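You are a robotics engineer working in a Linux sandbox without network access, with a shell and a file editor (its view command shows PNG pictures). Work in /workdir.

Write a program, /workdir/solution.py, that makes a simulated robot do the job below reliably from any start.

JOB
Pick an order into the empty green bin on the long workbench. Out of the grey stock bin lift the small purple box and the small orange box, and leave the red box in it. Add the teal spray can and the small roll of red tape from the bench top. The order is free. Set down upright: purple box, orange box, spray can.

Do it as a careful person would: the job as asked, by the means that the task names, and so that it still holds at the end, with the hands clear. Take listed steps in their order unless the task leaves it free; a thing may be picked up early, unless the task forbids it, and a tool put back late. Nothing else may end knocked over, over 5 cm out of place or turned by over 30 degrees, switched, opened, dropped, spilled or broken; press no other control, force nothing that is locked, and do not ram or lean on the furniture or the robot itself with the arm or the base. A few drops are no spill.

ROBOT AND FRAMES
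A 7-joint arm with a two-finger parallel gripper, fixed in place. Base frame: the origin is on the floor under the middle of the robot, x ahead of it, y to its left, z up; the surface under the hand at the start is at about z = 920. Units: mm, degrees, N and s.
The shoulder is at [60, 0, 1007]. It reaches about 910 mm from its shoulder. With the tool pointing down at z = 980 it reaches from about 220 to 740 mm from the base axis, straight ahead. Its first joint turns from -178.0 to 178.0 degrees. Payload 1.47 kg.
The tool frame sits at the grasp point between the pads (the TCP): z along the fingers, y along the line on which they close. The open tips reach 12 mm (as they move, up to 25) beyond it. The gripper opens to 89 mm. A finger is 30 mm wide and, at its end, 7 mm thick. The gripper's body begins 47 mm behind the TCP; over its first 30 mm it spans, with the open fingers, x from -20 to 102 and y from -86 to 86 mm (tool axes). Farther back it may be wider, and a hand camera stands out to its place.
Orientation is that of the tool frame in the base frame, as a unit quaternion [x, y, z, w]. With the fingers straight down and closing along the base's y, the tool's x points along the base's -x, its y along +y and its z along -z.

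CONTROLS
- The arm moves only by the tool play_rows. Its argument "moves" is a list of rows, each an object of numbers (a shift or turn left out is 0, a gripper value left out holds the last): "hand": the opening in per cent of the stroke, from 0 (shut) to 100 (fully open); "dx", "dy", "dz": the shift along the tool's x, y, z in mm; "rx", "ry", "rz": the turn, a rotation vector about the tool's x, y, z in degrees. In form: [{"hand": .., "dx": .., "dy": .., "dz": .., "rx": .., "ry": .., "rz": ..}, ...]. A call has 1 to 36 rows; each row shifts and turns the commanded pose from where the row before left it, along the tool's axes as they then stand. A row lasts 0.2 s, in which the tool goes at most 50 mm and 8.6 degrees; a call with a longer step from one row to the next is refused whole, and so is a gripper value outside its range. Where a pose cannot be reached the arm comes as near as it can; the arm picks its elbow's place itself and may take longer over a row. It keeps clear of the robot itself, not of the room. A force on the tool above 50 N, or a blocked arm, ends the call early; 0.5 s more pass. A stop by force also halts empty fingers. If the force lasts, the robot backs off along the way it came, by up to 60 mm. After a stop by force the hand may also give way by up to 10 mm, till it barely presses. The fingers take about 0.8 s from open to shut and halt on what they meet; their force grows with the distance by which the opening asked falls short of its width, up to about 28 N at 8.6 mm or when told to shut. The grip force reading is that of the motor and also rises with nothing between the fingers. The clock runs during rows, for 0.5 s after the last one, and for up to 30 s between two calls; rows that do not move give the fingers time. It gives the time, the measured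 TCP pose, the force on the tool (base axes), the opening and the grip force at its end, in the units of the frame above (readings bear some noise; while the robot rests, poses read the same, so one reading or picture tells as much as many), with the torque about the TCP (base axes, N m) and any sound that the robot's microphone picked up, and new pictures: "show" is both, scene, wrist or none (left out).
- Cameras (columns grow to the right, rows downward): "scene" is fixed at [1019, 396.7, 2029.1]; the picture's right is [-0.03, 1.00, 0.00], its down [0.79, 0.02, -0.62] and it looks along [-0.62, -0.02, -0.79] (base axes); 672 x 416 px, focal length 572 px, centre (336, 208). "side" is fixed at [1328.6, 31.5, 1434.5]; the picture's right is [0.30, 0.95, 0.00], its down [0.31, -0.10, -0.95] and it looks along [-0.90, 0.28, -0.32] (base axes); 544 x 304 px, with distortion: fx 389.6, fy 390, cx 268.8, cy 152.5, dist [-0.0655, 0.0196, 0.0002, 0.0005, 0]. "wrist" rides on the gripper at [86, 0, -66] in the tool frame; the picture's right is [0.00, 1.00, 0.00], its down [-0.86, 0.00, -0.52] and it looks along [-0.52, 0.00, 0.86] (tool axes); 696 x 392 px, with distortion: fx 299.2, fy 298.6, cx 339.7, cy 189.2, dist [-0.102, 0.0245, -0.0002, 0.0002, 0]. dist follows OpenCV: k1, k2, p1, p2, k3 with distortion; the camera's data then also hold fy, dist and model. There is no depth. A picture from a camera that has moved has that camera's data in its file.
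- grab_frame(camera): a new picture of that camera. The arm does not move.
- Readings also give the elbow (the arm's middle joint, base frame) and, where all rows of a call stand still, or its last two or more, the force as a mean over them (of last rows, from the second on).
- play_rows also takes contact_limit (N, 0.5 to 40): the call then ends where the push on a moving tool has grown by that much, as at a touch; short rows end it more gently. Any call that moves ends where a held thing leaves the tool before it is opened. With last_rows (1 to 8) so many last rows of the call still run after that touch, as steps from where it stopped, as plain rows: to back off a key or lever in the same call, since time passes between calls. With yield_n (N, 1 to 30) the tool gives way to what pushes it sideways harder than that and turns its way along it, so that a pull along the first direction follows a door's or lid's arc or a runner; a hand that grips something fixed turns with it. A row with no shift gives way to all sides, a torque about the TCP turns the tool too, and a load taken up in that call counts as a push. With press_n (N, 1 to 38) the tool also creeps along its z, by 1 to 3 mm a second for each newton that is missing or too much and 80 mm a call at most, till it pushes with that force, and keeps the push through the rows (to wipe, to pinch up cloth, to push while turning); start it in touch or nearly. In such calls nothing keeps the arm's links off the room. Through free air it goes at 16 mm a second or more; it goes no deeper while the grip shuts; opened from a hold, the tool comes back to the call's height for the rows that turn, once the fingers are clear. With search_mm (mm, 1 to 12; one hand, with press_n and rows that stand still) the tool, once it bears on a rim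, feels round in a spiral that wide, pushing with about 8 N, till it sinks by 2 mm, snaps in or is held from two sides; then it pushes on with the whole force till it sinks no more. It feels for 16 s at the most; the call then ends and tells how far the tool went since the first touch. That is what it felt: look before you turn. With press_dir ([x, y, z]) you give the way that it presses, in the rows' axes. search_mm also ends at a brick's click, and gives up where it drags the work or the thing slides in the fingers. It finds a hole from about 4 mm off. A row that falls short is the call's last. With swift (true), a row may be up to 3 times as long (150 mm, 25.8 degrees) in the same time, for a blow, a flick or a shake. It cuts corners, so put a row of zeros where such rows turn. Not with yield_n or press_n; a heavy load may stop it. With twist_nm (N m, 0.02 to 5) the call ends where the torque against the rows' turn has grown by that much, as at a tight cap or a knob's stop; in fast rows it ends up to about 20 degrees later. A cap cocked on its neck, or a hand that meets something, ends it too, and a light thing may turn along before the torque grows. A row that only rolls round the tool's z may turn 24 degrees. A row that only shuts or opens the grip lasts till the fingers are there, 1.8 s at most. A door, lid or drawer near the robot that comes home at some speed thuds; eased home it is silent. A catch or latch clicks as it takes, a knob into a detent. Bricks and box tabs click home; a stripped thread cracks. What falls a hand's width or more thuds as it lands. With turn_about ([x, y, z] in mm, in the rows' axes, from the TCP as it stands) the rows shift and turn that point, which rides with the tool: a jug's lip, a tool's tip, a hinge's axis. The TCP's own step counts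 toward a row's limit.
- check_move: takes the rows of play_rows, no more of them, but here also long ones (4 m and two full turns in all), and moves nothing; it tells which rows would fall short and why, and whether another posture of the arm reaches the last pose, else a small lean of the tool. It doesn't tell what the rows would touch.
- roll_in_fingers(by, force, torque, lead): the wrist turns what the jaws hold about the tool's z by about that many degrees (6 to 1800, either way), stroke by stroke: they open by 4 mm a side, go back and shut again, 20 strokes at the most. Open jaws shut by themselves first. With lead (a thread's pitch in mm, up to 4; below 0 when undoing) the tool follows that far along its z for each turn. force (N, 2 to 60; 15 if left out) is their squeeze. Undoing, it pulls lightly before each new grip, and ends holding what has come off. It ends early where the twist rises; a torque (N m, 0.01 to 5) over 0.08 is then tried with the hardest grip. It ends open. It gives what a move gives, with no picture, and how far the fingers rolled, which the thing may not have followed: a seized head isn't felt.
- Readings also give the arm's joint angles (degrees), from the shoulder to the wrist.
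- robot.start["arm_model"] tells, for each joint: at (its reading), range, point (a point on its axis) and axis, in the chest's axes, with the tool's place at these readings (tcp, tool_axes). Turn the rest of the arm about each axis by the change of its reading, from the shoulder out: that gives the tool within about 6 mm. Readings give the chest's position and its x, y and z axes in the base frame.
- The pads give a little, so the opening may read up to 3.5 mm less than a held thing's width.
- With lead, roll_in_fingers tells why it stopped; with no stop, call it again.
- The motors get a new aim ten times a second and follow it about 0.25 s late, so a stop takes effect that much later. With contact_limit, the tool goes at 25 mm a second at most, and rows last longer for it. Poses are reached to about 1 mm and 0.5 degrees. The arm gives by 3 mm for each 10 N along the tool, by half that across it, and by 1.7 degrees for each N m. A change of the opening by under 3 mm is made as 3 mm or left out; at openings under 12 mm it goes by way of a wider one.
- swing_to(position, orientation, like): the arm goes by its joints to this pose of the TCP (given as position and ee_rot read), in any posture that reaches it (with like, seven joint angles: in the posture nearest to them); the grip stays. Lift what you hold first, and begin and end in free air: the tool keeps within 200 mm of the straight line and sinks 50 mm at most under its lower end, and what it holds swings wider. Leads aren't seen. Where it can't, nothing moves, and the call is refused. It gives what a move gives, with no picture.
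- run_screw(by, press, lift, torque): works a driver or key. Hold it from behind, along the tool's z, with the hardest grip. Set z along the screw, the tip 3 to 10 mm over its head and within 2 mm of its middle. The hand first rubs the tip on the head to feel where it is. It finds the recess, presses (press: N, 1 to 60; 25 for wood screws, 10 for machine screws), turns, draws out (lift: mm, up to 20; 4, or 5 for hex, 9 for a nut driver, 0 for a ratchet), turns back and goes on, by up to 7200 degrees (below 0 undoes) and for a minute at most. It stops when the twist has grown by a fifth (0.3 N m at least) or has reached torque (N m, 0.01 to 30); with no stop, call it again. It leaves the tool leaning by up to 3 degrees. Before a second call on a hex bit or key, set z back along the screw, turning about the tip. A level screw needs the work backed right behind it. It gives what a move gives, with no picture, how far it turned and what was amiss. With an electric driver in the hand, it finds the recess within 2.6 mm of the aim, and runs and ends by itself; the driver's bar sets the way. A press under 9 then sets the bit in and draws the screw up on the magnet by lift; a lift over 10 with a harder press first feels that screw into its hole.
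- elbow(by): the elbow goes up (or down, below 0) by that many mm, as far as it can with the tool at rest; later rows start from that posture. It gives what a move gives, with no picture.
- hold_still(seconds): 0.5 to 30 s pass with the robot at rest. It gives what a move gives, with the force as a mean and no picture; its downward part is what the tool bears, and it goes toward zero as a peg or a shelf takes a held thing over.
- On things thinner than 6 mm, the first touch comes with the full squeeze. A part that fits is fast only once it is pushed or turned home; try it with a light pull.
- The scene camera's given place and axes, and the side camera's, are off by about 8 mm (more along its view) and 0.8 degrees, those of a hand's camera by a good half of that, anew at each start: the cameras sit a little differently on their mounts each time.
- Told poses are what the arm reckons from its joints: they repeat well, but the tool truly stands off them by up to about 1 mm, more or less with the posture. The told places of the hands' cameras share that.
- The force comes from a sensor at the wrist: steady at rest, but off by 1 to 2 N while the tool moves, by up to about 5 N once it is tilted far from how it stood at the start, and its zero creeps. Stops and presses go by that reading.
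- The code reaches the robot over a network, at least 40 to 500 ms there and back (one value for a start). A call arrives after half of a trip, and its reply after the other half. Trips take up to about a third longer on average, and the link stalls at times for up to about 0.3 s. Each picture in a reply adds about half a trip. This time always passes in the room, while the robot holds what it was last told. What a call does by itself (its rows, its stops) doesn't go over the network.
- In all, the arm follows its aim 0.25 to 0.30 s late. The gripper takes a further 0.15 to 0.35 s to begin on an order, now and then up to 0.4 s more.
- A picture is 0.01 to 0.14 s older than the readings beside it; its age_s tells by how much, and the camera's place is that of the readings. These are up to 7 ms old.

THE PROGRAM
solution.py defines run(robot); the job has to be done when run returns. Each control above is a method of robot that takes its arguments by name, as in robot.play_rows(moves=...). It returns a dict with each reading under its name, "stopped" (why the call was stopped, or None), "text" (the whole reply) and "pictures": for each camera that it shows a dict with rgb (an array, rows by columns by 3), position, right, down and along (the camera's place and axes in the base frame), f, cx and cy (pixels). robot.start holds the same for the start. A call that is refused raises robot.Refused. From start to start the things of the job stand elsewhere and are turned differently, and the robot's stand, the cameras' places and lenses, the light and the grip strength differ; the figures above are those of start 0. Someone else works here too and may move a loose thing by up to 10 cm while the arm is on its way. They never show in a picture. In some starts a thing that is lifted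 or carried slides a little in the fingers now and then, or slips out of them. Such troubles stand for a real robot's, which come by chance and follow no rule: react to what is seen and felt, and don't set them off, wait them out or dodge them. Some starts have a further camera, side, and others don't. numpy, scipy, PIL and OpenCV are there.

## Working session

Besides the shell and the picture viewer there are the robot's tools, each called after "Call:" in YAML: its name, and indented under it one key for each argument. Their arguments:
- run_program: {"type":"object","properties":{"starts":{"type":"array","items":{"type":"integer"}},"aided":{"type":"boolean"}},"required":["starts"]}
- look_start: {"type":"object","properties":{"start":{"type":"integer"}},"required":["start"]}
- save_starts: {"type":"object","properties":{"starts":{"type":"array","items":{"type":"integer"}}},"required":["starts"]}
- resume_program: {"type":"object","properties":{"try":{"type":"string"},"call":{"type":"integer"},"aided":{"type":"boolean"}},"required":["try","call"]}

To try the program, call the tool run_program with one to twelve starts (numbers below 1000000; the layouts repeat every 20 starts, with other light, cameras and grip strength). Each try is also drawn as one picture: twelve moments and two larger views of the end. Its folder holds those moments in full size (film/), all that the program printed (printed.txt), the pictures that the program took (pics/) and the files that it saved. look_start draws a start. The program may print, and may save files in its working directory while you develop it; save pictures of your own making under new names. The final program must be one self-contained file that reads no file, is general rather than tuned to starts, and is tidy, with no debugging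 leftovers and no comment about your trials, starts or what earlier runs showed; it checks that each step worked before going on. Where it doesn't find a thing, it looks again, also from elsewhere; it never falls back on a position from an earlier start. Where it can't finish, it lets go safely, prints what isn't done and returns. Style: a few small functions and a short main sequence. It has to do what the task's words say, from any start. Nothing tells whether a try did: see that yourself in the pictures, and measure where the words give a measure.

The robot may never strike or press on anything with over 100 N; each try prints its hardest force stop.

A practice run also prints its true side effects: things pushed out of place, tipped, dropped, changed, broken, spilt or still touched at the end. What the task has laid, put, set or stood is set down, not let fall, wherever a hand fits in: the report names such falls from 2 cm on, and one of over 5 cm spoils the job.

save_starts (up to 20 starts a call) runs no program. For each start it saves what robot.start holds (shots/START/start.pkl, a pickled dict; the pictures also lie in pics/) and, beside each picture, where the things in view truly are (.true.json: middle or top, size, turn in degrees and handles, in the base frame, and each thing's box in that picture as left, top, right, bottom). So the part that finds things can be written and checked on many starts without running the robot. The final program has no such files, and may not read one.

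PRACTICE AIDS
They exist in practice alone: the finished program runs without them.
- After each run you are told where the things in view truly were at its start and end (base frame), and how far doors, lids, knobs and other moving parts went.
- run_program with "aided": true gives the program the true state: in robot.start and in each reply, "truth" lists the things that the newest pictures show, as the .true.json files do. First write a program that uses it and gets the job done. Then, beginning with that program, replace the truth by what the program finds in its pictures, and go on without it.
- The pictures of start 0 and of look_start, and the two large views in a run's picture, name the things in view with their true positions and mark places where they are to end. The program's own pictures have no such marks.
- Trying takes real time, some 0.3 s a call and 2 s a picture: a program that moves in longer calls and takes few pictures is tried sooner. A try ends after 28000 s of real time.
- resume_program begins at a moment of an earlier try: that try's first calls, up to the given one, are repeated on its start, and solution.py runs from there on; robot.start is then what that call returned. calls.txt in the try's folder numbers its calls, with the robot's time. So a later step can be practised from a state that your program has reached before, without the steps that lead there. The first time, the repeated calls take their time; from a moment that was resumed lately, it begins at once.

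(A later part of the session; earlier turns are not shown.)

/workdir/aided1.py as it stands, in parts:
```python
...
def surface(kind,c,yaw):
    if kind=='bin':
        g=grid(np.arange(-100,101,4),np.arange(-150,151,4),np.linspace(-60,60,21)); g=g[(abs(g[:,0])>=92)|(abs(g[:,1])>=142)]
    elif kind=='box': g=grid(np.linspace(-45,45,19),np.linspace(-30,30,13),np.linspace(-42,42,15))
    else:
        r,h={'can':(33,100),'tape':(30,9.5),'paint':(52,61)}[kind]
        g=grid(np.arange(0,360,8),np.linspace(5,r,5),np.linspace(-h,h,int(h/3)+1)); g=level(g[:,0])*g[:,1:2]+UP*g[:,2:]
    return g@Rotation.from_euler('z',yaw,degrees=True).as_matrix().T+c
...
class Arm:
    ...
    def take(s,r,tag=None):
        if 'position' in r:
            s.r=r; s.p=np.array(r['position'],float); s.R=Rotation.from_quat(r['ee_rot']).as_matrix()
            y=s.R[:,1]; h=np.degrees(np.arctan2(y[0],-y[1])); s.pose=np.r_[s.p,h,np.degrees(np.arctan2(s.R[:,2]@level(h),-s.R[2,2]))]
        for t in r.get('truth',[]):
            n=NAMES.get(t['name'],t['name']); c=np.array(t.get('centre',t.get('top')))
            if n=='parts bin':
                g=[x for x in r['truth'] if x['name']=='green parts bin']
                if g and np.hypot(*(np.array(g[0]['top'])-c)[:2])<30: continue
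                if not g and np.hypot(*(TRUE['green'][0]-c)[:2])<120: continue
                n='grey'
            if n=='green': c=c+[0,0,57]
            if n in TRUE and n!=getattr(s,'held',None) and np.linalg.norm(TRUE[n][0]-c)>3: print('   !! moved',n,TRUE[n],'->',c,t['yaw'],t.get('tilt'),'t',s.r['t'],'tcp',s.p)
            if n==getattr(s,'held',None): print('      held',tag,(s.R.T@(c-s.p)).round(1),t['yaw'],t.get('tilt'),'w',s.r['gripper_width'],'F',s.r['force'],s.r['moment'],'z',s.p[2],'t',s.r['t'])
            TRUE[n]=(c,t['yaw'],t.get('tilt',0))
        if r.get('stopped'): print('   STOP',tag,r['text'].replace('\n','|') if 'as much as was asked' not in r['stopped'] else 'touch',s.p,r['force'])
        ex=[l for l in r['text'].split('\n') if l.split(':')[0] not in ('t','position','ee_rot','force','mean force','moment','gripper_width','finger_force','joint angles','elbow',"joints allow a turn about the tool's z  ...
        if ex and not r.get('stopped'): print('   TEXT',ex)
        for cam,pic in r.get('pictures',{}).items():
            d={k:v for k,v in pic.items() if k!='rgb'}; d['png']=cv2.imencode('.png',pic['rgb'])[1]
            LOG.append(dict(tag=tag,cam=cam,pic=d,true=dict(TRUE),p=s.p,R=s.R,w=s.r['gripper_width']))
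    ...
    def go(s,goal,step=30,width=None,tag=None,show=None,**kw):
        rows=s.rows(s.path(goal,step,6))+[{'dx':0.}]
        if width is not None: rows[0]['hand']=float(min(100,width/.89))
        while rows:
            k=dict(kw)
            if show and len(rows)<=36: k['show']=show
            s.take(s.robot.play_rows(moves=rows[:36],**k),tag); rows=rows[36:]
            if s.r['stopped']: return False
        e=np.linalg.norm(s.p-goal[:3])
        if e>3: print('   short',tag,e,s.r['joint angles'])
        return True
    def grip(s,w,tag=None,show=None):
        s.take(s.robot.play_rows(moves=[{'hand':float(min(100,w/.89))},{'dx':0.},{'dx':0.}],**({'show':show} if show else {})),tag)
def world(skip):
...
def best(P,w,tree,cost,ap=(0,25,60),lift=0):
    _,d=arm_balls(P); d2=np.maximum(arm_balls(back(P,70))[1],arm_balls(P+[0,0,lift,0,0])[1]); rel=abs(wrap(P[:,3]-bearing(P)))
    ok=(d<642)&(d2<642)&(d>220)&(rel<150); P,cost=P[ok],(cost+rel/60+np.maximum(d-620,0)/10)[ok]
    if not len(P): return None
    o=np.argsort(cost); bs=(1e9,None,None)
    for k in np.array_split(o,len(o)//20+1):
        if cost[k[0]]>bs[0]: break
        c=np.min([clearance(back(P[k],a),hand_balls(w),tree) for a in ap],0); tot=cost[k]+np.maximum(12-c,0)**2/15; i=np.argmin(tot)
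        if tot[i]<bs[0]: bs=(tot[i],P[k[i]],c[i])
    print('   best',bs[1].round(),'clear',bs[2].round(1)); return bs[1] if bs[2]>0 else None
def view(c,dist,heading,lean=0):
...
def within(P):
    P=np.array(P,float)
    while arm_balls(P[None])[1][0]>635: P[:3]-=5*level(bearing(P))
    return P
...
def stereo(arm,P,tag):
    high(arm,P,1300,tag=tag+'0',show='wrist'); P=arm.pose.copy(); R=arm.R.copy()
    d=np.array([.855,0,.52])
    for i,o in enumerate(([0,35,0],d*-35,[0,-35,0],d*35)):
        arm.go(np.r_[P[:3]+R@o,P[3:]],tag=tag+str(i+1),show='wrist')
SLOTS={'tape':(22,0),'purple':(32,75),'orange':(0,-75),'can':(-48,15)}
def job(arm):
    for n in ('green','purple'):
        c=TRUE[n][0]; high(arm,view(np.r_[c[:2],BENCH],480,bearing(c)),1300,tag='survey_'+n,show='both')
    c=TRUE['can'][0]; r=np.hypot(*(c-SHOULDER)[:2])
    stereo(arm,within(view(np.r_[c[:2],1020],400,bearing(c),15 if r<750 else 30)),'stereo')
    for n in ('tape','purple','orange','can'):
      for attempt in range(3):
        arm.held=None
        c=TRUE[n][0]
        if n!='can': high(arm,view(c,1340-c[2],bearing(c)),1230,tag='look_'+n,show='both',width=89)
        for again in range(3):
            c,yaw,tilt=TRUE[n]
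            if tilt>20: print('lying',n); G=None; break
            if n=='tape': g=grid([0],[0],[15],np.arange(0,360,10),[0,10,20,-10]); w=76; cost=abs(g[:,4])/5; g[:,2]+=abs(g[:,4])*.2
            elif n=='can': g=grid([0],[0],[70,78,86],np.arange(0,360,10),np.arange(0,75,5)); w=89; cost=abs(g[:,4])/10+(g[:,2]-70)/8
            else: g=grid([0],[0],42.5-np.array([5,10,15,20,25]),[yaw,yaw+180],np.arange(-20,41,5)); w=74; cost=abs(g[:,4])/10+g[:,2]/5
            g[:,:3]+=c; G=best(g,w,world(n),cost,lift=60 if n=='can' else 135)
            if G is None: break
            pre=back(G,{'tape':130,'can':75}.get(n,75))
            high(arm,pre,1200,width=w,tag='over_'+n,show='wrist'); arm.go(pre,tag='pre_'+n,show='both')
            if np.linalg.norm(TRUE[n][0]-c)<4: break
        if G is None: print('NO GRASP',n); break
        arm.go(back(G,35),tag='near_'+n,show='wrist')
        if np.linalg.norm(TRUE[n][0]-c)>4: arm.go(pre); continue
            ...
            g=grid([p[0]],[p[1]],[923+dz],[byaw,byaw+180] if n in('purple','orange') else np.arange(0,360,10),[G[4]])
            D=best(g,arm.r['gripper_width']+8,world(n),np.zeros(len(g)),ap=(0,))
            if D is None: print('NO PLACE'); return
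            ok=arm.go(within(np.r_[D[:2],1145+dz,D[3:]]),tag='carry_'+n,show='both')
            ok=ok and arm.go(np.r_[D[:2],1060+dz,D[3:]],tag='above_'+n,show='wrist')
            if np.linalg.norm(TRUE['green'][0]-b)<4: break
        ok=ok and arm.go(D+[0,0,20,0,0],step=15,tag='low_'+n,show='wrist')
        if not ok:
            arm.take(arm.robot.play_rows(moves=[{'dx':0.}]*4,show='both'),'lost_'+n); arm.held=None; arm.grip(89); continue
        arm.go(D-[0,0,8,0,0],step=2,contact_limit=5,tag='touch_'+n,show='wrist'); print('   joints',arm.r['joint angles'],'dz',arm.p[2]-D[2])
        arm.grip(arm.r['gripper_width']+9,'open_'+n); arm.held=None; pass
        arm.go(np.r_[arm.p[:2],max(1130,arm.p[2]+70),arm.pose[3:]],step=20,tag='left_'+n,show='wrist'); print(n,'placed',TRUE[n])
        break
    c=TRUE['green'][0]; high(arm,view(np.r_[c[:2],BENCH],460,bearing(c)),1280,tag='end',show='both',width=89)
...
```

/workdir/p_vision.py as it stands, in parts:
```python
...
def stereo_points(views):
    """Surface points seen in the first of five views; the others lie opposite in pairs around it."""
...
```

View /workdir/v/s.png

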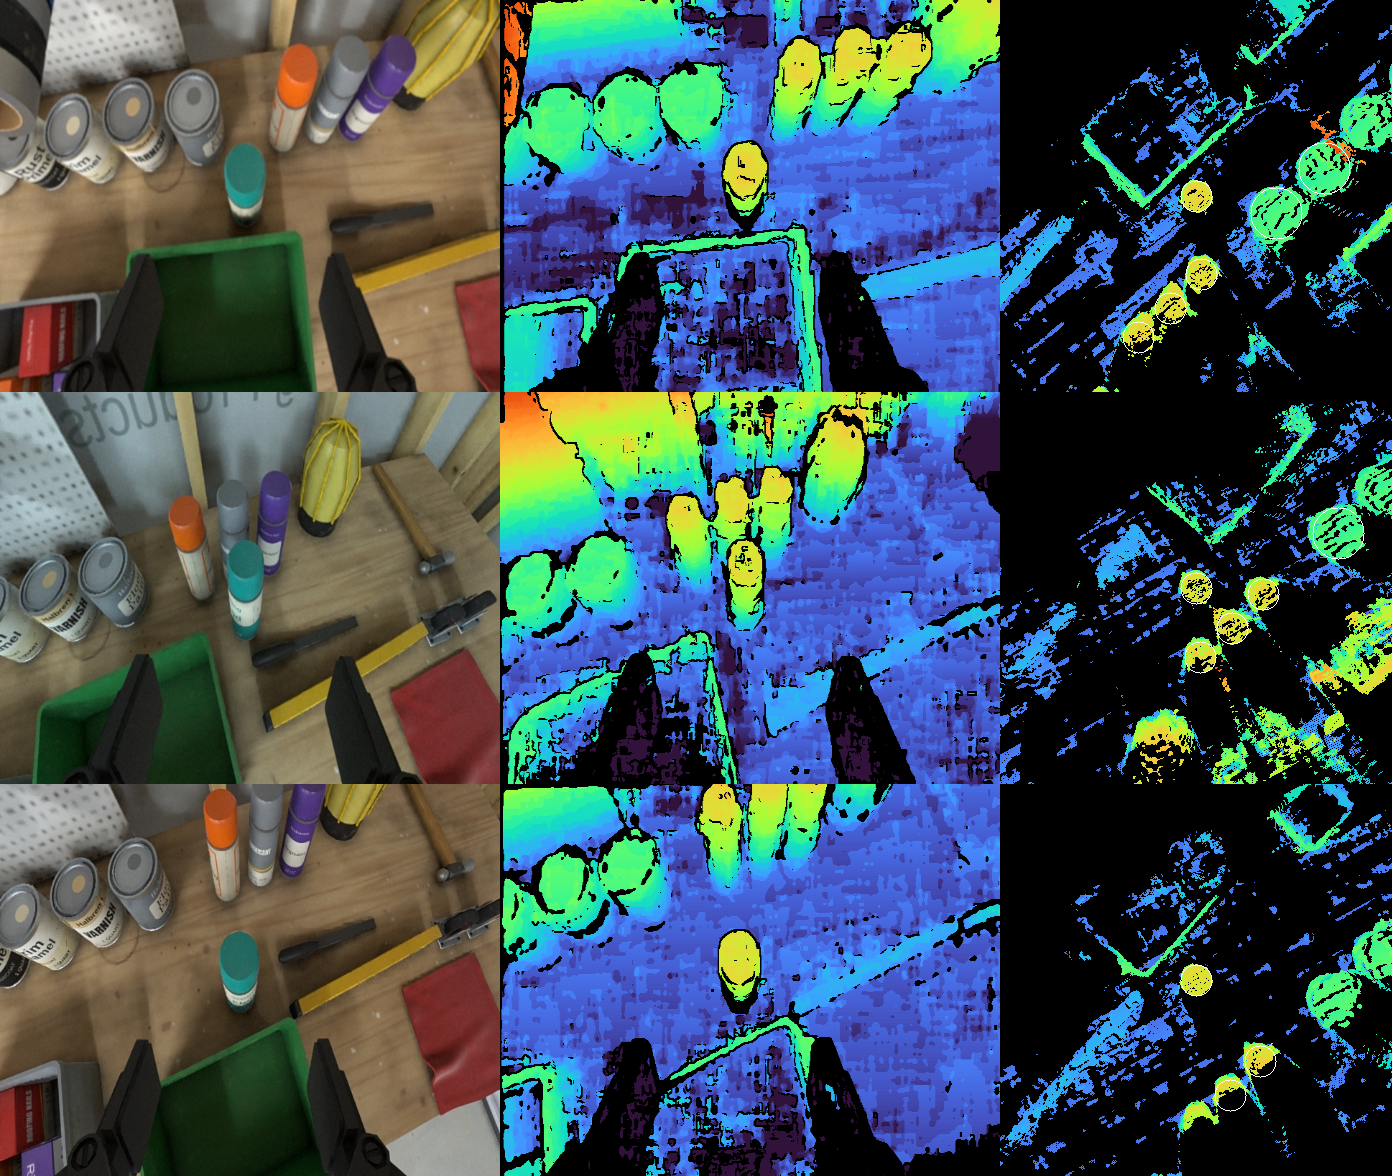

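```bash
cd /workdir
python3 - <<'E'
s=open('aided1.py').read()
s=s.replace("t['yaw'],t.get('tilt',0))","t.get('yaw',0),t.get('tilt',0))").replace("c,t['yaw'],t.get('tilt'),'t'","c,t.get('yaw'),t.get('tilt'),'t'")
s=s.replace("            if n=='green': c=c+[0,0,57]","            if 'friction' in n: continue\n            if n=='green': c=c+[0,0,57]")
s=s.replace("np.arange(-100,101,4),np.arange(-150,151,4)","np.linspace(-100,100,51),np.linspace(-150,150,76)").replace("(abs(g[:,0])>=92)|(abs(g[:,1])>=142)","(abs(g[:,0])>=96)|(abs(g[:,1])>=146)")
s=s.replace("if show and len(rows)<=36: k['show']=show","if show and len(rows)<=36 and tag in('look_tape','look_purple','look_orange','survey_green','survey_purple','end','pre_can'): k['show']='wrist'")
s=s.replace("**({'show':show} if show else {})","**{}")
s=s.replace("    stereo(arm,within(","    if 0: stereo(arm,within(")
s=s.replace("SLOTS={'tape':(22,0),'purple':(32,75),'orange':(0,-75),'can':(-48,15)}","SLOTS={'tape':(22,0),'purple':(25,72),'orange':(0,-72),'can':(-52,5)}")
s=s.replace("return bs[1] if bs[2]>0 else None","return bs[1] if bs[2]>-4 else None").replace("g[:,2]/5","g[:,2]/2").replace("[70,78,86]","[64,70,78]").replace("w=89; cost=abs(g[:,4])/10+(g[:,2]-70)/8","w=89; cost=abs(g[:,4])/10+(g[:,2]-70)/8+100*((100-g[:,2])*np.cos(np.radians(g[:,4]))+33*np.sin(np.radians(g[:,4]))>43)")
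s=s.replace("if tilt>20: print","if tilt>20 and not(n=='tape' and tilt>160): print")
s=s.replace("1145+dz","(1145 if n=='can' else 1130)+dz")
s=s.replace("if n==getattr(s,'held',None): print('      held',tag,","if n==getattr(s,'held',None): print('      held',tag,")
s=s.replace("arm.held=None; arm.grip(89); continue","print('   LOST',n,TRUE[n]); arm.held=None; arm.grip(89); continue")
open('solution.py','w').write(s)
E
```

```text
(no output)
```

Call:
run_program:
  starts: [10,11,12,13,14,15,16,17,18,20,21,23]
  aided: true

```text
start 10: the program ran to its end; ended at 191 s after 67 calls; force stops 0; side effects: none; picture: runs/007_start10/film.png
truly, at the start (base frame, mm): rivets box middle [99.0, 495.0, 965.0], turned -135.0 degrees; green parts bin top [381.0, 234.0, 923.0], turned 149.0 degrees; wall anchors box middle [0.0, 594.0, 965.0], turned -135.0 degrees; starting fluid spray can middle [466.0, 489.0, 1020.0], turned -24.0 degrees; electrical tape roll middle [-4.0, 420.0, 929.0], turned 139.0 degrees; parts bin middle [78.0, 573.0, 980.0], turned -135.0 degrees; roofing nails box middle [113.0, 608.0, 965.0], turned -135.0 degrees; duct tape roll middle [352.0, 706.0, 1211.0], turned -45.0 degrees
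truly, at the end (base frame, mm): rivets box middle [323.0, 185.0, 965.0], turned 149.0 degrees; green parts bin top [381.0, 234.0, 923.0], turned 149.0 degrees; wall anchors box middle [418.0, 296.0, 965.0], turned 149.0 degrees; starting fluid spray can middle [423.0, 203.0, 1023.0], turned -45.0 degrees; electrical tape roll middle [362.0, 246.0, 932.0], turned -41.0 degrees; parts bin middle [381.0, 234.0, 980.0], turned 149.0 degrees

start 11: the program ran to its end; ended at 193 s after 73 calls; force stops 0; side effects: none; picture: runs/007_start11/film.png
truly, at the start (base frame, mm): rivets box middle [99.0, 566.0, 965.0], turned -135.0 degrees; green parts bin top [406.0, 158.0, 923.0], turned -137.0 degrees; wall anchors box middle [0.0, 665.0, 965.0], turned -135.0 degrees; starting fluid spray can middle [462.0, 491.0, 1020.0], turned -5.0 degrees; electrical tape roll middle [105.0, 397.0, 929.0], turned 173.0 degrees; parts bin middle [406.0, 158.0, 980.0], turned -137.0 degrees
truly, at the end (base frame, mm): rivets box middle [438.0, 89.0, 965.0], turned -137.0 degrees; green parts bin top [406.0, 158.0, 923.0], turned -137.0 degrees; wall anchors box middle [358.0, 212.0, 965.0], turned -137.0 degrees; starting fluid spray can middle [449.0, 190.0, 1023.0], turned -21.0 degrees; electrical tape roll middle [391.0, 143.0, 932.0], turned 118.0 degrees; parts bin middle [406.0, 158.0, 980.0], turned -137.0 degrees

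start 12: the program ran to its end; ended at 175 s after 67 calls; force stops 0; side effects: none; picture: runs/007_start12/film.png
truly, at the start (base frame, mm): rivets box middle [134.0, 530.0, 965.0], turned -135.0 degrees; green parts bin top [389.0, 290.0, 923.0], turned -135.0 degrees; wall anchors box middle [35.0, 629.0, 965.0], turned -135.0 degrees; starting fluid spray can middle [461.0, 516.0, 1020.0], turned 8.0 degrees; electrical tape roll middle [140.0, 363.0, 929.0], turned 60.0 degrees; parts bin middle [389.0, 290.0, 980.0], turned -135.0 degrees
truly, at the end (base frame, mm): rivets box middle [423.0, 222.0, 965.0], turned -135.0 degrees; green parts bin top [389.0, 290.0, 923.0], turned -135.0 degrees; wall anchors box middle [338.0, 342.0, 965.0], turned -135.0 degrees; starting fluid spray can middle [428.0, 325.0, 1023.0], turned -2.0 degrees; electrical tape roll middle [374.0, 275.0, 932.0], turned 50.0 degrees; parts bin middle [389.0, 290.0, 980.0], turned -135.0 degrees

start 13: the program ran to its end; ended at 183 s after 67 calls; force stops 0; side effects: none; picture: runs/007_start13/film.png
truly, at the start (base frame, mm): rivets box middle [170.0, 495.0, 965.0], turned -135.0 degrees; green parts bin top [483.0, 96.0, 923.0], turned 53.0 degrees; wall anchors box middle [71.0, 594.0, 965.0], turned -135.0 degrees; starting fluid spray can middle [452.0, 487.0, 1020.0], turned 157.0 degrees; electrical tape roll middle [303.0, 402.0, 929.0], turned 51.0 degrees; parts bin middle [483.0, 96.0, 980.0], turned 53.0 degrees; parts bin middle [148.0, 573.0, 980.0], turned -135.0 degrees; roofing nails box middle [184.0, 608.0, 965.0], turned -135.0 degrees; duct tape roll middle [423.0, 706.0, 1211.0], turned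 -45.0 degrees
truly, at the end (base frame, mm): rivets box middle [441.0, 160.0, 965.0], turned -127.0 degrees; green parts bin top [483.0, 96.0, 923.0], turned 53.0 degrees; wall anchors box middle [541.0, 53.0, 965.0], turned -127.0 degrees; starting fluid spray can middle [447.0, 59.0, 1023.0], turned 117.0 degrees; electrical tape roll middle [498.0, 113.0, 932.0], turned -109.0 degrees; parts bin middle [483.0, 96.0, 980.0], turned 53.0 degrees

start 14: the program ran to its end; ended at 200 s after 73 calls; force stops 0; side effects: none; picture: runs/007_start14/film.png
truly, at the start (base frame, mm): rivets box middle [99.0, 495.0, 965.0], turned -135.0 degrees; green parts bin top [334.0, 275.0, 923.0], turned -61.0 degrees; wall anchors box middle [0.0, 594.0, 965.0], turned -135.0 degrees; starting fluid spray can middle [663.0, 301.0, 1020.0], turned -119.0 degrees; electrical tape roll middle [84.0, 316.0, 929.0], turned -35.0 degrees; parts bin middle [334.0, 275.0, 980.0], turned -61.0 degrees
truly, at the end (base frame, mm): rivets box middle [410.0, 287.0, 965.0], turned -61.0 degrees; green parts bin top [334.0, 275.0, 923.0], turned -61.0 degrees; wall anchors box middle [273.0, 239.0, 965.0], turned -61.0 degrees; starting fluid spray can middle [311.0, 323.0, 1023.0], turned -100.0 degrees; electrical tape roll middle [345.0, 257.0, 932.0], turned -114.0 degrees; parts bin middle [334.0, 275.0, 980.0], turned -61.0 degrees

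start 15: the program ran to its end; ended at 177 s after 67 calls; force stops 0; side effects: none; picture: runs/007_start15/film.png
truly, at the start (base frame, mm): rivets box middle [205.0, 460.0, 965.0], turned -135.0 degrees; green parts bin top [489.0, 266.0, 923.0], turned 120.0 degrees; wall anchors box middle [106.0, 559.0, 965.0], turned -135.0 degrees; starting fluid spray can middle [720.0, 461.0, 1020.0], turned 68.0 degrees; electrical tape roll middle [206.0, 275.0, 929.0], turned 162.0 degrees; parts bin middle [489.0, 266.0, 980.0], turned 120.0 degrees; parts bin middle [184.0, 537.0, 980.0], turned -135.0 degrees
truly, at the end (base frame, mm): rivets box middle [414.0, 252.0, 965.0], turned -61.0 degrees; green parts bin top [489.0, 266.0, 923.0], turned 119.0 degrees; wall anchors box middle [553.0, 301.0, 965.0], turned -61.0 degrees; starting fluid spray can middle [512.0, 218.0, 1023.0], turned 97.0 degrees; electrical tape roll middle [478.0, 286.0, 932.0], turned 92.0 degrees; parts bin middle [489.0, 266.0, 980.0], turned 119.0 degrees; duct tape roll middle [458.0, 670.0, 1211.0], turned -45.0 degrees; marking spray can middle [782.0, 398.0, 1020.0], turned 39.0 degrees

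start 16: the program ran to its end; ended at 167 s after 67 calls; force stops 0; side effects: none; picture: runs/007_start16/film.png
truly, at the start (base frame, mm): rivets box middle [134.0, 460.0, 965.0], turned -135.0 degrees; green parts bin top [389.0, 219.0, 923.0], turned -135.0 degrees; wall anchors box middle [35.0, 559.0, 965.0], turned -135.0 degrees; starting fluid spray can middle [530.0, 354.0, 1020.0], turned 55.0 degrees; electrical tape roll middle [152.0, 235.0, 929.0], turned 45.0 degrees; parts bin middle [389.0, 219.0, 980.0], turned -135.0 degrees; duct tape roll middle [387.0, 670.0, 1211.0], turned -45.0 degrees; roofing nails box middle [148.0, 573.0, 965.0], turned -135.0 degrees; parts bin middle [113.0, 537.0, 980.0], turned -135.0 degrees; friction tape roll middle [420.0, 703.0, 1211.0], turned -45.0 degrees; quart floor paint can middle [588.0, 550.0, 981.0], turned 21.0 degrees; emery cloth roll middle [452.0, 735.0, 1211.0], turned -45.0 degrees; quart varnish can middle [500.0, 646.0, 981.0], turned -17.0 degrees; marking spray can middle [711.0, 399.0, 1020.0], turned 39.0 degrees
truly, at the end (base frame, mm): rivets box middle [422.0, 150.0, 965.0], turned -135.0 degrees; green parts bin top [389.0, 219.0, 923.0], turned -135.0 degrees; wall anchors box middle [339.0, 271.0, 965.0], turned -135.0 degrees; starting fluid spray can middle [430.0, 252.0, 1023.0], turned 45.0 degrees; electrical tape roll middle [374.0, 203.0, 932.0], turned 15.0 degrees; parts bin middle [389.0, 219.0, 980.0], turned -135.0 degrees

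start 17: the program ran to its end; ended at 174 s after 67 calls; force stops 0; side effects: none; picture: runs/007_start17/film.png
truly, at the start (base frame, mm): rivets box middle [99.0, 566.0, 965.0], turned -135.0 degrees; green parts bin top [279.0, 349.0, 923.0], turned -46.0 degrees; wall anchors box middle [0.0, 665.0, 965.0], turned -135.0 degrees; starting fluid spray can middle [419.0, 545.0, 1020.0], turned -161.0 degrees; electrical tape roll middle [37.0, 423.0, 929.0], turned -126.0 degrees; parts bin middle [279.0, 349.0, 980.0], turned -46.0 degrees
truly, at the end (base frame, mm): rivets box middle [349.0, 381.0, 965.0], turned -46.0 degrees; green parts bin top [279.0, 349.0, 923.0], turned -46.0 degrees; wall anchors box middle [228.0, 297.0, 965.0], turned -46.0 degrees; starting fluid spray can middle [246.0, 389.0, 1023.0], turned -161.0 degrees; electrical tape roll middle [295.0, 333.0, 932.0], turned -136.0 degrees; parts bin middle [279.0, 349.0, 980.0], turned -46.0 degrees

start 18: the program ran to its end; ended at 179 s after 67 calls; force stops 0; side effects: none; picture: runs/007_start18/film.png
truly, at the start (base frame, mm): rivets box middle [134.0, 530.0, 965.0], turned -135.0 degrees; green parts bin top [392.0, 262.0, 923.0], turned 154.0 degrees; wall anchors box middle [35.0, 629.0, 965.0], turned -135.0 degrees; starting fluid spray can middle [632.0, 423.0, 1020.0], turned 133.0 degrees; electrical tape roll middle [195.0, 396.0, 929.0], turned -168.0 degrees; parts bin middle [113.0, 608.0, 980.0], turned -135.0 degrees; roofing nails box middle [148.0, 643.0, 965.0], turned -135.0 degrees; parts bin middle [392.0, 262.0, 980.0], turned 154.0 degrees; duct tape roll middle [387.0, 741.0, 1211.0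], turned -45.0 degrees
truly, at the end (base frame, mm): rivets box middle [338.0, 208.0, 965.0], turned 154.0 degrees; green parts bin top [392.0, 262.0, 923.0], turned 154.0 degrees; wall anchors box middle [425.0, 326.0, 965.0], turned 154.0 degrees; starting fluid spray can middle [437.0, 235.0, 1023.0], turned 123.0 degrees; electrical tape roll middle [373.0, 272.0, 932.0], turned 56.0 degrees; parts bin middle [392.0, 262.0, 980.0], turned 154.0 degrees

start 20: the program ran to its end; ended at 164 s after 67 calls; force stops 0; side effects: none; picture: runs/007_start20/film.png
truly, at the start (base frame, mm): rivets box middle [134.0, 601.0, 965.0], turned -135.0 degrees; green parts bin top [340.0, 282.0, 923.0], turned -124.0 degrees; wall anchors box middle [35.0, 700.0, 965.0], turned -135.0 degrees; starting fluid spray can middle [555.0, 486.0, 1020.0], turned 88.0 degrees; electrical tape roll middle [307.0, 575.0, 929.0], turned -69.0 degrees; parts bin middle [340.0, 282.0, 980.0], turned -124.0 degrees; parts bin middle [113.0, 679.0, 980.0], turned -135.0 degrees; roofing nails box middle [148.0, 714.0, 965.0], turned -135.0 degrees; duct tape roll middle [387.0, 812.0, 1211.0], turned -45.0 degrees
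truly, at the end (base frame, mm): rivets box middle [386.0, 221.0, 965.0], turned -124.0 degrees; green parts bin top [340.0, 282.0, 923.0], turned -124.0 degrees; wall anchors box middle [281.0, 324.0, 965.0], turned -123.0 degrees; starting fluid spray can middle [374.0, 321.0, 1023.0], turned 98.0 degrees; electrical tape roll middle [329.0, 264.0, 932.0], turned -29.0 degrees; parts bin middle [340.0, 282.0, 980.0], turned -124.0 degrees

start 21: the program ran to its end; ended at 167 s after 67 calls; force stops 0; side effects: none; picture: runs/007_start21/film.png
truly, at the start (base frame, mm): rivets box middle [170.0, 495.0, 965.0], turned -135.0 degrees; green parts bin top [428.0, 355.0, 923.0], turned -136.0 degrees; wall anchors box middle [71.0, 594.0, 965.0], turned -135.0 degrees; starting fluid spray can middle [590.0, 424.0, 1020.0], turned 26.0 degrees; electrical tape roll middle [49.0, 431.0, 929.0], turned -32.0 degrees; parts bin middle [428.0, 355.0, 980.0], turned -136.0 degrees; parts bin middle [148.0, 573.0, 980.0], turned -135.0 degrees; roofing nails box middle [184.0, 608.0, 965.0], turned -135.0 degrees; duct tape roll middle [423.0, 706.0, 1211.0], turned -45.0 degrees; friction tape roll middle [455.0, 738.0, 1211.0], turned -45.0 degrees; quart floor paint can middle [624.0, 585.0, 981.0], turned 21.0 degrees; quart varnish can middle [535.0, 681.0, 981.0], turned -17.0 degrees
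truly, at the end (base frame, mm): rivets box middle [460.0, 285.0, 965.0], turned -136.0 degrees; green parts bin top [429.0, 355.0, 923.0], turned -136.0 degrees; wall anchors box middle [378.0, 406.0, 984.0], turned -136.0 degrees; starting fluid spray can middle [480.0, 395.0, 1023.0], turned 25.0 degrees; electrical tape roll middle [362.0, 401.0, 932.0], turned 168.0 degrees; parts bin middle [429.0, 355.0, 980.0], turned -136.0 degrees; duct tape roll middle [423.0, 706.0, 1211.0], turned -45.0 degrees; friction tape roll middle [455.0, 738.0, 1211.0], turned -45.0 degrees; marking spray can middle [746.0, 434.0, 1020.0], turned 39.0 degrees

start 23: the program ran to its end; ended at 179 s after 76 calls; force stops 0; side effects: starting fluid spray can tipped; wall anchors box tipped; parts bin was pushed out of place; picture: runs/007_start23/film.png
truly, at the start (base frame, mm): rivets box middle [134.0, 601.0, 965.0], turned -135.0 degrees; green parts bin top [389.0, 361.0, 923.0], turned -135.0 degrees; wall anchors box middle [35.0, 700.0, 965.0], turned -135.0 degrees; starting fluid spray can middle [431.0, 533.0, 1020.0], turned -129.0 degrees; electrical tape roll middle [150.0, 424.0, 929.0], turned 56.0 degrees; parts bin middle [113.0, 679.0, 980.0], turned -135.0 degrees; roofing nails box middle [148.0, 714.0, 965.0], turned -135.0 degrees; parts bin middle [389.0, 361.0, 980.0], turned -135.0 degrees
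truly, at the end (base frame, mm): rivets box middle [437.0, 337.0, 965.0], turned -134.0 degrees; wall anchors box middle [223.0, 499.0, 950.0], turned -138.0 degrees; starting fluid spray can middle [401.0, 389.0, 1014.0], turned -154.0 degrees; electrical tape roll middle [389.0, 391.0, 932.0], turned -3.0 degrees; parts bin middle [409.0, 410.0, 980.0], turned -134.0 degrees
```

```bash
cd /workdir && ls && cat p_head.py && cat p_vision.py
```

```text
aided1.py
col.py
hand.pkl
hv.py
lib.py
mounts.pkl
ov.py
p_head.py
p_vision.py
pics
runs
sheet.py
shots
slides.py
solution.py
start0
t1.py
t2.py
t3.py
t4.py
t5.py
v
"""Picks an order (two boxes, a spray can, a roll of tape) into the green bin.

Things are found by fitting their outlines to colour masks, other clutter by stereo
from the wrist camera. A tool pose is (x, y, z, heading, tilt): heading is the direction
of the hand's camera side, and tilt swings the fingers from straight down toward it.
Units are mm and degrees.
"""
import itertools
from dataclasses import dataclass, replace
from functools import cache

import cv2
import numpy as np
from scipy import ndimage, optimize
from scipy.spatial import ConvexHull, cKDTree
from scipy.spatial.transform import Rotation

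BENCH, FLOOR, RIM = 920.0, 923.0, 1040.0  # heights of the bench top, a bin's floor and its rim
WALL = 6.0                                # thickness of a bin's wall
SHOULDER = np.array([60.0, 0.0, 1007.0])
UP = np.array([0.0, 0.0, 1.0])
RANDOM = np.random.default_rng(0)

# length, width, height and corner radius
SIZES = {"bin": (206, 306, 120, 15), "box": (90, 60, 85, 0), "can": (66, 66, 200, 33), "tape": (60, 60, 19, 30)}
# heights and insets of a shape that is not straight
PROFILES = {"bin": ((-60, 4), (60, 0)), "can": ((-100, 0), (48, 0), (100, 3.5))}
# shape and colour
KINDS = {"green bin": ("bin", "green"), "grey bin": ("bin", "grey"), "red box": ("box", "red"),
         "purple box": ("box", "purple"), "orange box": ("box", "orange"),
         "spray can": ("can", "teal"), "tape": ("tape", "red")}
# middle hue, half of the hue range and least saturation
COLOURS = {"green": (120, 30, 0.35), "teal": (173, 19, 0.33), "purple": (265, 28, 0.25),
           "orange": (20, 8, 0.56), "red": (-2, 14, 0.5)}


# ---------------------------------------------------------------- geometry

def wrap(angle):
    return (np.asarray(angle) + 180) % 360 - 180


def unit(v):
    return v / np.maximum(np.linalg.norm(v, axis=-1, keepdims=True), 1e-9)


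def level(angle):
    """The level unit vector in this direction."""
    a = np.radians(angle)
    return np.stack([np.cos(a), np.sin(a), 0 * a], -1)


def direction(v):
    return np.degrees(np.arctan2(v[..., 1], v[..., 0]))


def bearing(point):
    return direction(point[..., :3] - SHOULDER)


def turn(vector):
    return Rotation.from_rotvec(vector, degrees=True).as_matrix()


def grid(*values):
    return np.stack(np.meshgrid(*values, indexing="ij"), -1).reshape(-1, len(values)).astype(float)


def axes(pose):
    """The tool's x, y and z as columns."""
    ahead, tilt = level(pose[..., 3]), np.radians(pose[..., 4:5])
    x = ahead * np.cos(tilt) + UP * np.sin(tilt)
    z = ahead * np.sin(tilt) - UP * np.cos(tilt)
    return np.stack([x, np.cross(z, x), z], -1)


@cache
def hull(shape):
    """A shape's convex hull about its middle."""
    length, width, height, radius = SIZES[shape]
    count = {"box": 4, "bin": 12}.get(shape, 24)
    normals = level((np.arange(count) + 0.5) * 360 / count)
    ring = np.sign(normals) * [length / 2 - radius, width / 2 - radius, 0] + radius * normals
    profile = PROFILES.get(shape, ((-height / 2, 0), (height / 2, 0)))
    return ConvexHull(np.vstack([ring + UP * z - normals * inset for z, inset in profile]))


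@cache
def edges(shape):
    """Points along a shape's edges: place, the edge as a vector, and the normals of both faces."""
    solid, samples = hull(shape), []
    for (face, k), other in np.ndenumerate(solid.neighbors):
        normals = solid.equations[[face, other], :3]
        if other > face and normals[0] @ normals[1] < 0.9999:
            a, b = solid.points[np.delete(solid.simplices[face], k)]
            count = int(np.ceil(np.linalg.norm(b - a) / (22 if shape == "bin" else 12)))
            samples += [(a + (b - a) * (i + 0.5) / count, (b - a) / count, *normals) for i in range(count)]
    return np.array(samples).transpose(1, 0, 2)


@dataclass
class Thing:
    name: str
    centre: np.ndarray
    axes: np.ndarray
    score: float = 0.0

    @property
    def shape(self):
        return KINDS[self.name][0]

    @property
    def half(self):
        return np.array(SIZES[self.shape][:3]) / 2

    @property
    def upright(self):
        return self.axes[2, 2] > 0.9

    def local(self, points):
        return (points - self.centre) @ self.axes

    def covers(self, points, margin=0.0):
        return (abs(self.local(points)) < self.half + margin).all(-1)


# ---------------------------------------------------------------- seeing

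class View:
    """A picture with its camera. mount is the camera's shift and turn from its told place."""

    def __init__(self, picture, mount=np.zeros(6)):
        self.picture, self.rgb, self.masks = picture, picture["rgb"], {}
        told = np.array([picture["right"], picture["down"], picture["along"]]).T
        self.position = picture["position"] + told @ mount[:3]
        self.axes = Rotation.from_matrix(told).as_matrix() @ turn(mount[3:])
        self.lens = np.array([[picture["f"], 0, picture["cx"]],
                              [0, picture.get("fy", picture["f"]), picture["cy"]], [0, 0, 1]])
        self.distortion = np.array(picture.get("dist", np.zeros(5)), float)

    def pixels(self, points):
        local = (points - self.position) @ self.axes
        flat = local[..., :2] / np.maximum(local[..., 2:], 1)
        r2 = np.minimum((flat ** 2).sum(-1, keepdims=True), 9)
        bent = flat * (1 + self.distortion[0] * r2 + self.distortion[1] * r2 ** 2)
        return bent * self.lens.diagonal()[:2] + self.lens[:2, 2] - 0.5

    def rays(self, pixels):
        flat = cv2.undistortPoints(np.reshape(pixels, (-1, 1, 2)) + 0.5, self.lens, self.distortion)[:, 0]
        return unit(np.c_[flat, np.ones(len(flat))] @ self.axes.T)

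    def on_plane(self, pixels, height):
        rays = self.rays(pixels)
        return self.position + rays * (height - self.position[2]) / np.minimum(rays[:, 2:], -0.01)

    def mask(self, colour):
        """How far each pixel has this colour, from 0 to 1."""
        if colour not in self.masks:
            self.masks[colour] = colour_mask(self.rgb, colour)
        return self.masks[colour]

    def sample(self, colour, points):
        """The colour's mask where these points show; NaN outside the picture."""
        return ndimage.map_coordinates(self.mask(colour), self.pixels(points).T[::-1], order=1, cval=np.nan)


def colour_mask(rgb, colour):
    image = cv2.GaussianBlur(rgb.astype(np.float32) / 255, (0, 0), 0.8)
    hue, saturation, value = cv2.split(cv2.cvtColor(image, cv2.COLOR_RGB2HSV))
    if colour == "grey":
        warmth = (image[..., 0] - image[..., 2]) / (value + 0.03)
        return np.clip((0.26 - warmth) / 0.16, 0, 1) * np.clip((0.4 - saturation) / 0.1, 0, 1)
    middle, spread, least = COLOURS[colour]
    gate = np.clip((spread - abs(wrap(hue - middle))) / 4 + 0.5, 0, 1) * np.clip((saturation - least) / 0.1 + 0.5, 0, 1)
    chroma = gate * saturation * value
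    return gate * chroma / np.maximum(cv2.dilate(chroma, np.ones((5, 5))), 0.04)


def outline_score(views, name, centres, turns, band):
    """For each pose of a thing, the share of its outline with its colour inside and not outside."""
    shape, colour = KINDS[name]
    points, edge, first, second = edges(shape)
    scores = np.zeros(len(centres))
    for view in views:
        eyes = np.einsum("nij,ni->nj", turns, view.position - centres)
        facing = [eyes @ normals.T > (points * normals).sum(1) for normals in (first, second)]
        pose, k = np.nonzero(facing[0] != facing[1])
        sight = points[k] - eyes[pose]
        distance = np.linalg.norm(sight, axis=1, keepdims=True)
        across = np.cross(edge[k], sight / distance)
        weight = np.linalg.norm(across, axis=1)
        across *= np.sign((across * (first + second)[k]).sum(1, keepdims=True))
        place = centres[pose] + np.einsum("nij,nj->ni", turns[pose], points[k])
        step = np.einsum("nij,nj->ni", turns[pose], unit(across)) * np.maximum(band, 2 * distance / view.lens[0, 0])
        contrast = np.nan_to_num(view.sample(colour, place - step) - view.sample(colour, place + step))
        scores += np.bincount(pose, weight * contrast, len(centres)) / (np.bincount(pose, weight, len(centres)) + 1)
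    return scores / len(views)


def fit(views, guesses, spread, frame=np.eye(3), samples=300):
    """The best pose near any of the guesses; spread gives shifts and turns along frame's axes."""
    centres, turns = np.array([g.centre for g in guesses]), np.array([g.axes for g in guesses])
    spread = np.array(spread, float)
    while spread.max() > 0.15:
        parents = RANDOM.integers(len(centres), size=samples)
        steps = RANDOM.normal(size=(samples, 6)) * spread
        centres = np.r_[centres, centres[parents] + steps[:, :3] @ frame.T]
        turns = np.r_[turns, turn(steps[:, 3:] @ frame.T) @ turns[parents]]
        scores = outline_score(views, guesses[0].name, centres, turns, min(spread[:3].max() / 2, 11))
        best = np.argsort(-scores)[:max(samples // 25, 6)]
        centres, turns, spread, samples = centres[best], turns[best], spread * 0.7, max(samples // 2, 120)
    return Thing(guesses[0].name, centres[0], turns[0], scores.max())


def calibrate(pictures):
    """The wrist camera's mount that makes the rays to matched features meet."""
    sift, views = cv2.SIFT_create(1500, contrastThreshold=0.015), [View(p) for p in pictures]
    features = [sift.detectAndCompute(cv2.cvtColor(v.rgb, cv2.COLOR_RGB2GRAY), None) for v in views]
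    pairs = []
    for i, j in itertools.combinations(range(len(views)), 2):
        if min(len(features[i][0]), len(features[j][0])) < 2:
            continue
        good = [a for a, b in cv2.BFMatcher().knnMatch(features[i][1], features[j][1], k=2)
                if a.distance < 0.75 * b.distance
                and np.hypot(*np.subtract(features[i][0][a.queryIdx].pt, features[j][0][a.trainIdx].pt)) > 5]
        if good:
            pairs.append((i, j, np.array([features[i][0][m.queryIdx].pt for m in good]),
                          np.array([features[j][0][m.trainIdx].pt for m in good])))

    def misses(mount):
        """By how much each pair of rays misses each other, and the bench top."""
        moved, result = [View(p, mount) for p in pictures], [np.zeros((0, 2))]
        for i, j, here, there in pairs:
            a, b, apart = moved[i].rays(here), moved[j].rays(there), moved[j].position - moved[i].position
            across = np.cross(a, b)
            along = (np.cross(apart, b) * across).sum(1) / np.maximum((across ** 2).sum(1), 1e-6)
            result.append(np.c_[unit(across) @ apart, (moved[i].position[2] + along * a[:, 2] - BENCH) / 2])
        return np.vstack(result)

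    mount, doubt = np.zeros(6), np.array([3, 3, 5, 0.4, 0.4, 0.4])
    for limit in (20, 8, 4, 2.5):
        near = np.cumprod(abs(misses(mount)) < limit, axis=1) > 0
        mount = optimize.least_squares(lambda m: np.r_[misses(m)[near] / 2, m / doubt], mount,
                                       loss="soft_l1", f_scale=limit / 8).x
    return mount


def smooth_costs(costs):
    """Semi-global matching: sums the cheapest paths along rows and columns."""
    total = np.zeros_like(costs)
    for axis, step in itertools.product((0, 1), (1, -1)):
        lines, sums = costs.swapaxes(0, axis)[::step], total.swapaxes(0, axis)[::step]
        path = np.zeros_like(lines[0])
        for line, line_sum in zip(lines, sums):
            near = cv2.erode(path, np.ones((1, 3)))
            path = line + np.minimum(np.minimum(path, near + 2), 25)
            path -= path.min(1, keepdims=True)
            line_sum += path
    return total


def stereo_points(views):
    """Surface points seen in the first of five views; the others lie opposite in pairs around it."""
    def texture(view):
        image = cv2.GaussianBlur(cv2.undistort(view.rgb, view.lens, view.distortion).astype(np.float32), (0, 0), 0.8)
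        image = 40 * np.log(image + 25)
        grey = image.mean(2)
        return np.dstack([cv2.Sobel(grey, -1, 1, 0) / 2, cv2.Sobel(grey, -1, 0, 1) / 2, 0.4 * image[..., ::2]])

    middle, textures = views[0], [texture(v) for v in views]
    size, to_rays = middle.rgb.shape[1::-1], middle.axes @ np.linalg.inv(middle.lens)
    nearness = np.linspace(1 / 1100, 1 / 150, 96)
    costs = np.empty((*size[::-1], len(nearness)), np.float32)
    for k, inverse in enumerate(nearness):
        errors = []
        for view, image in zip(views[1:], textures[1:]):
            warp = view.lens @ view.axes.T @ (to_rays + np.outer(middle.position - view.position, [0, 0, inverse]))
            image = cv2.warpPerspective(image, warp, size, flags=cv2.INTER_LINEAR | cv2.WARP_INVERSE_MAP)
            errors.append(cv2.blur(np.minimum(cv2.transform(abs(image - textures[0]), np.ones((1, 4))), 16), (3, 3)))
        costs[..., k] = np.minimum(*errors[:2]) + np.minimum(*errors[2:])
    best = smooth_costs(costs).argmin(2)
    match = cv2.blur(np.take_along_axis(costs, best[..., None], 2), (5, 5))
    levels = cv2.medianBlur(best.astype(np.uint8), 5).astype(np.int16) + 1
    cv2.filterSpeckles(levels, 0, 250, 1)
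    steady = ndimage.maximum_filter(levels, 3) - ndimage.minimum_filter(levels, 3) <= 2
    rows, columns = np.nonzero((levels > 1) & (levels < len(nearness)) & steady & (match < 12))
    return middle.position + np.c_[columns, rows, np.ones(len(rows))] @ to_rays.T / nearness[levels[rows, columns] - 1, None], rows, columns
```

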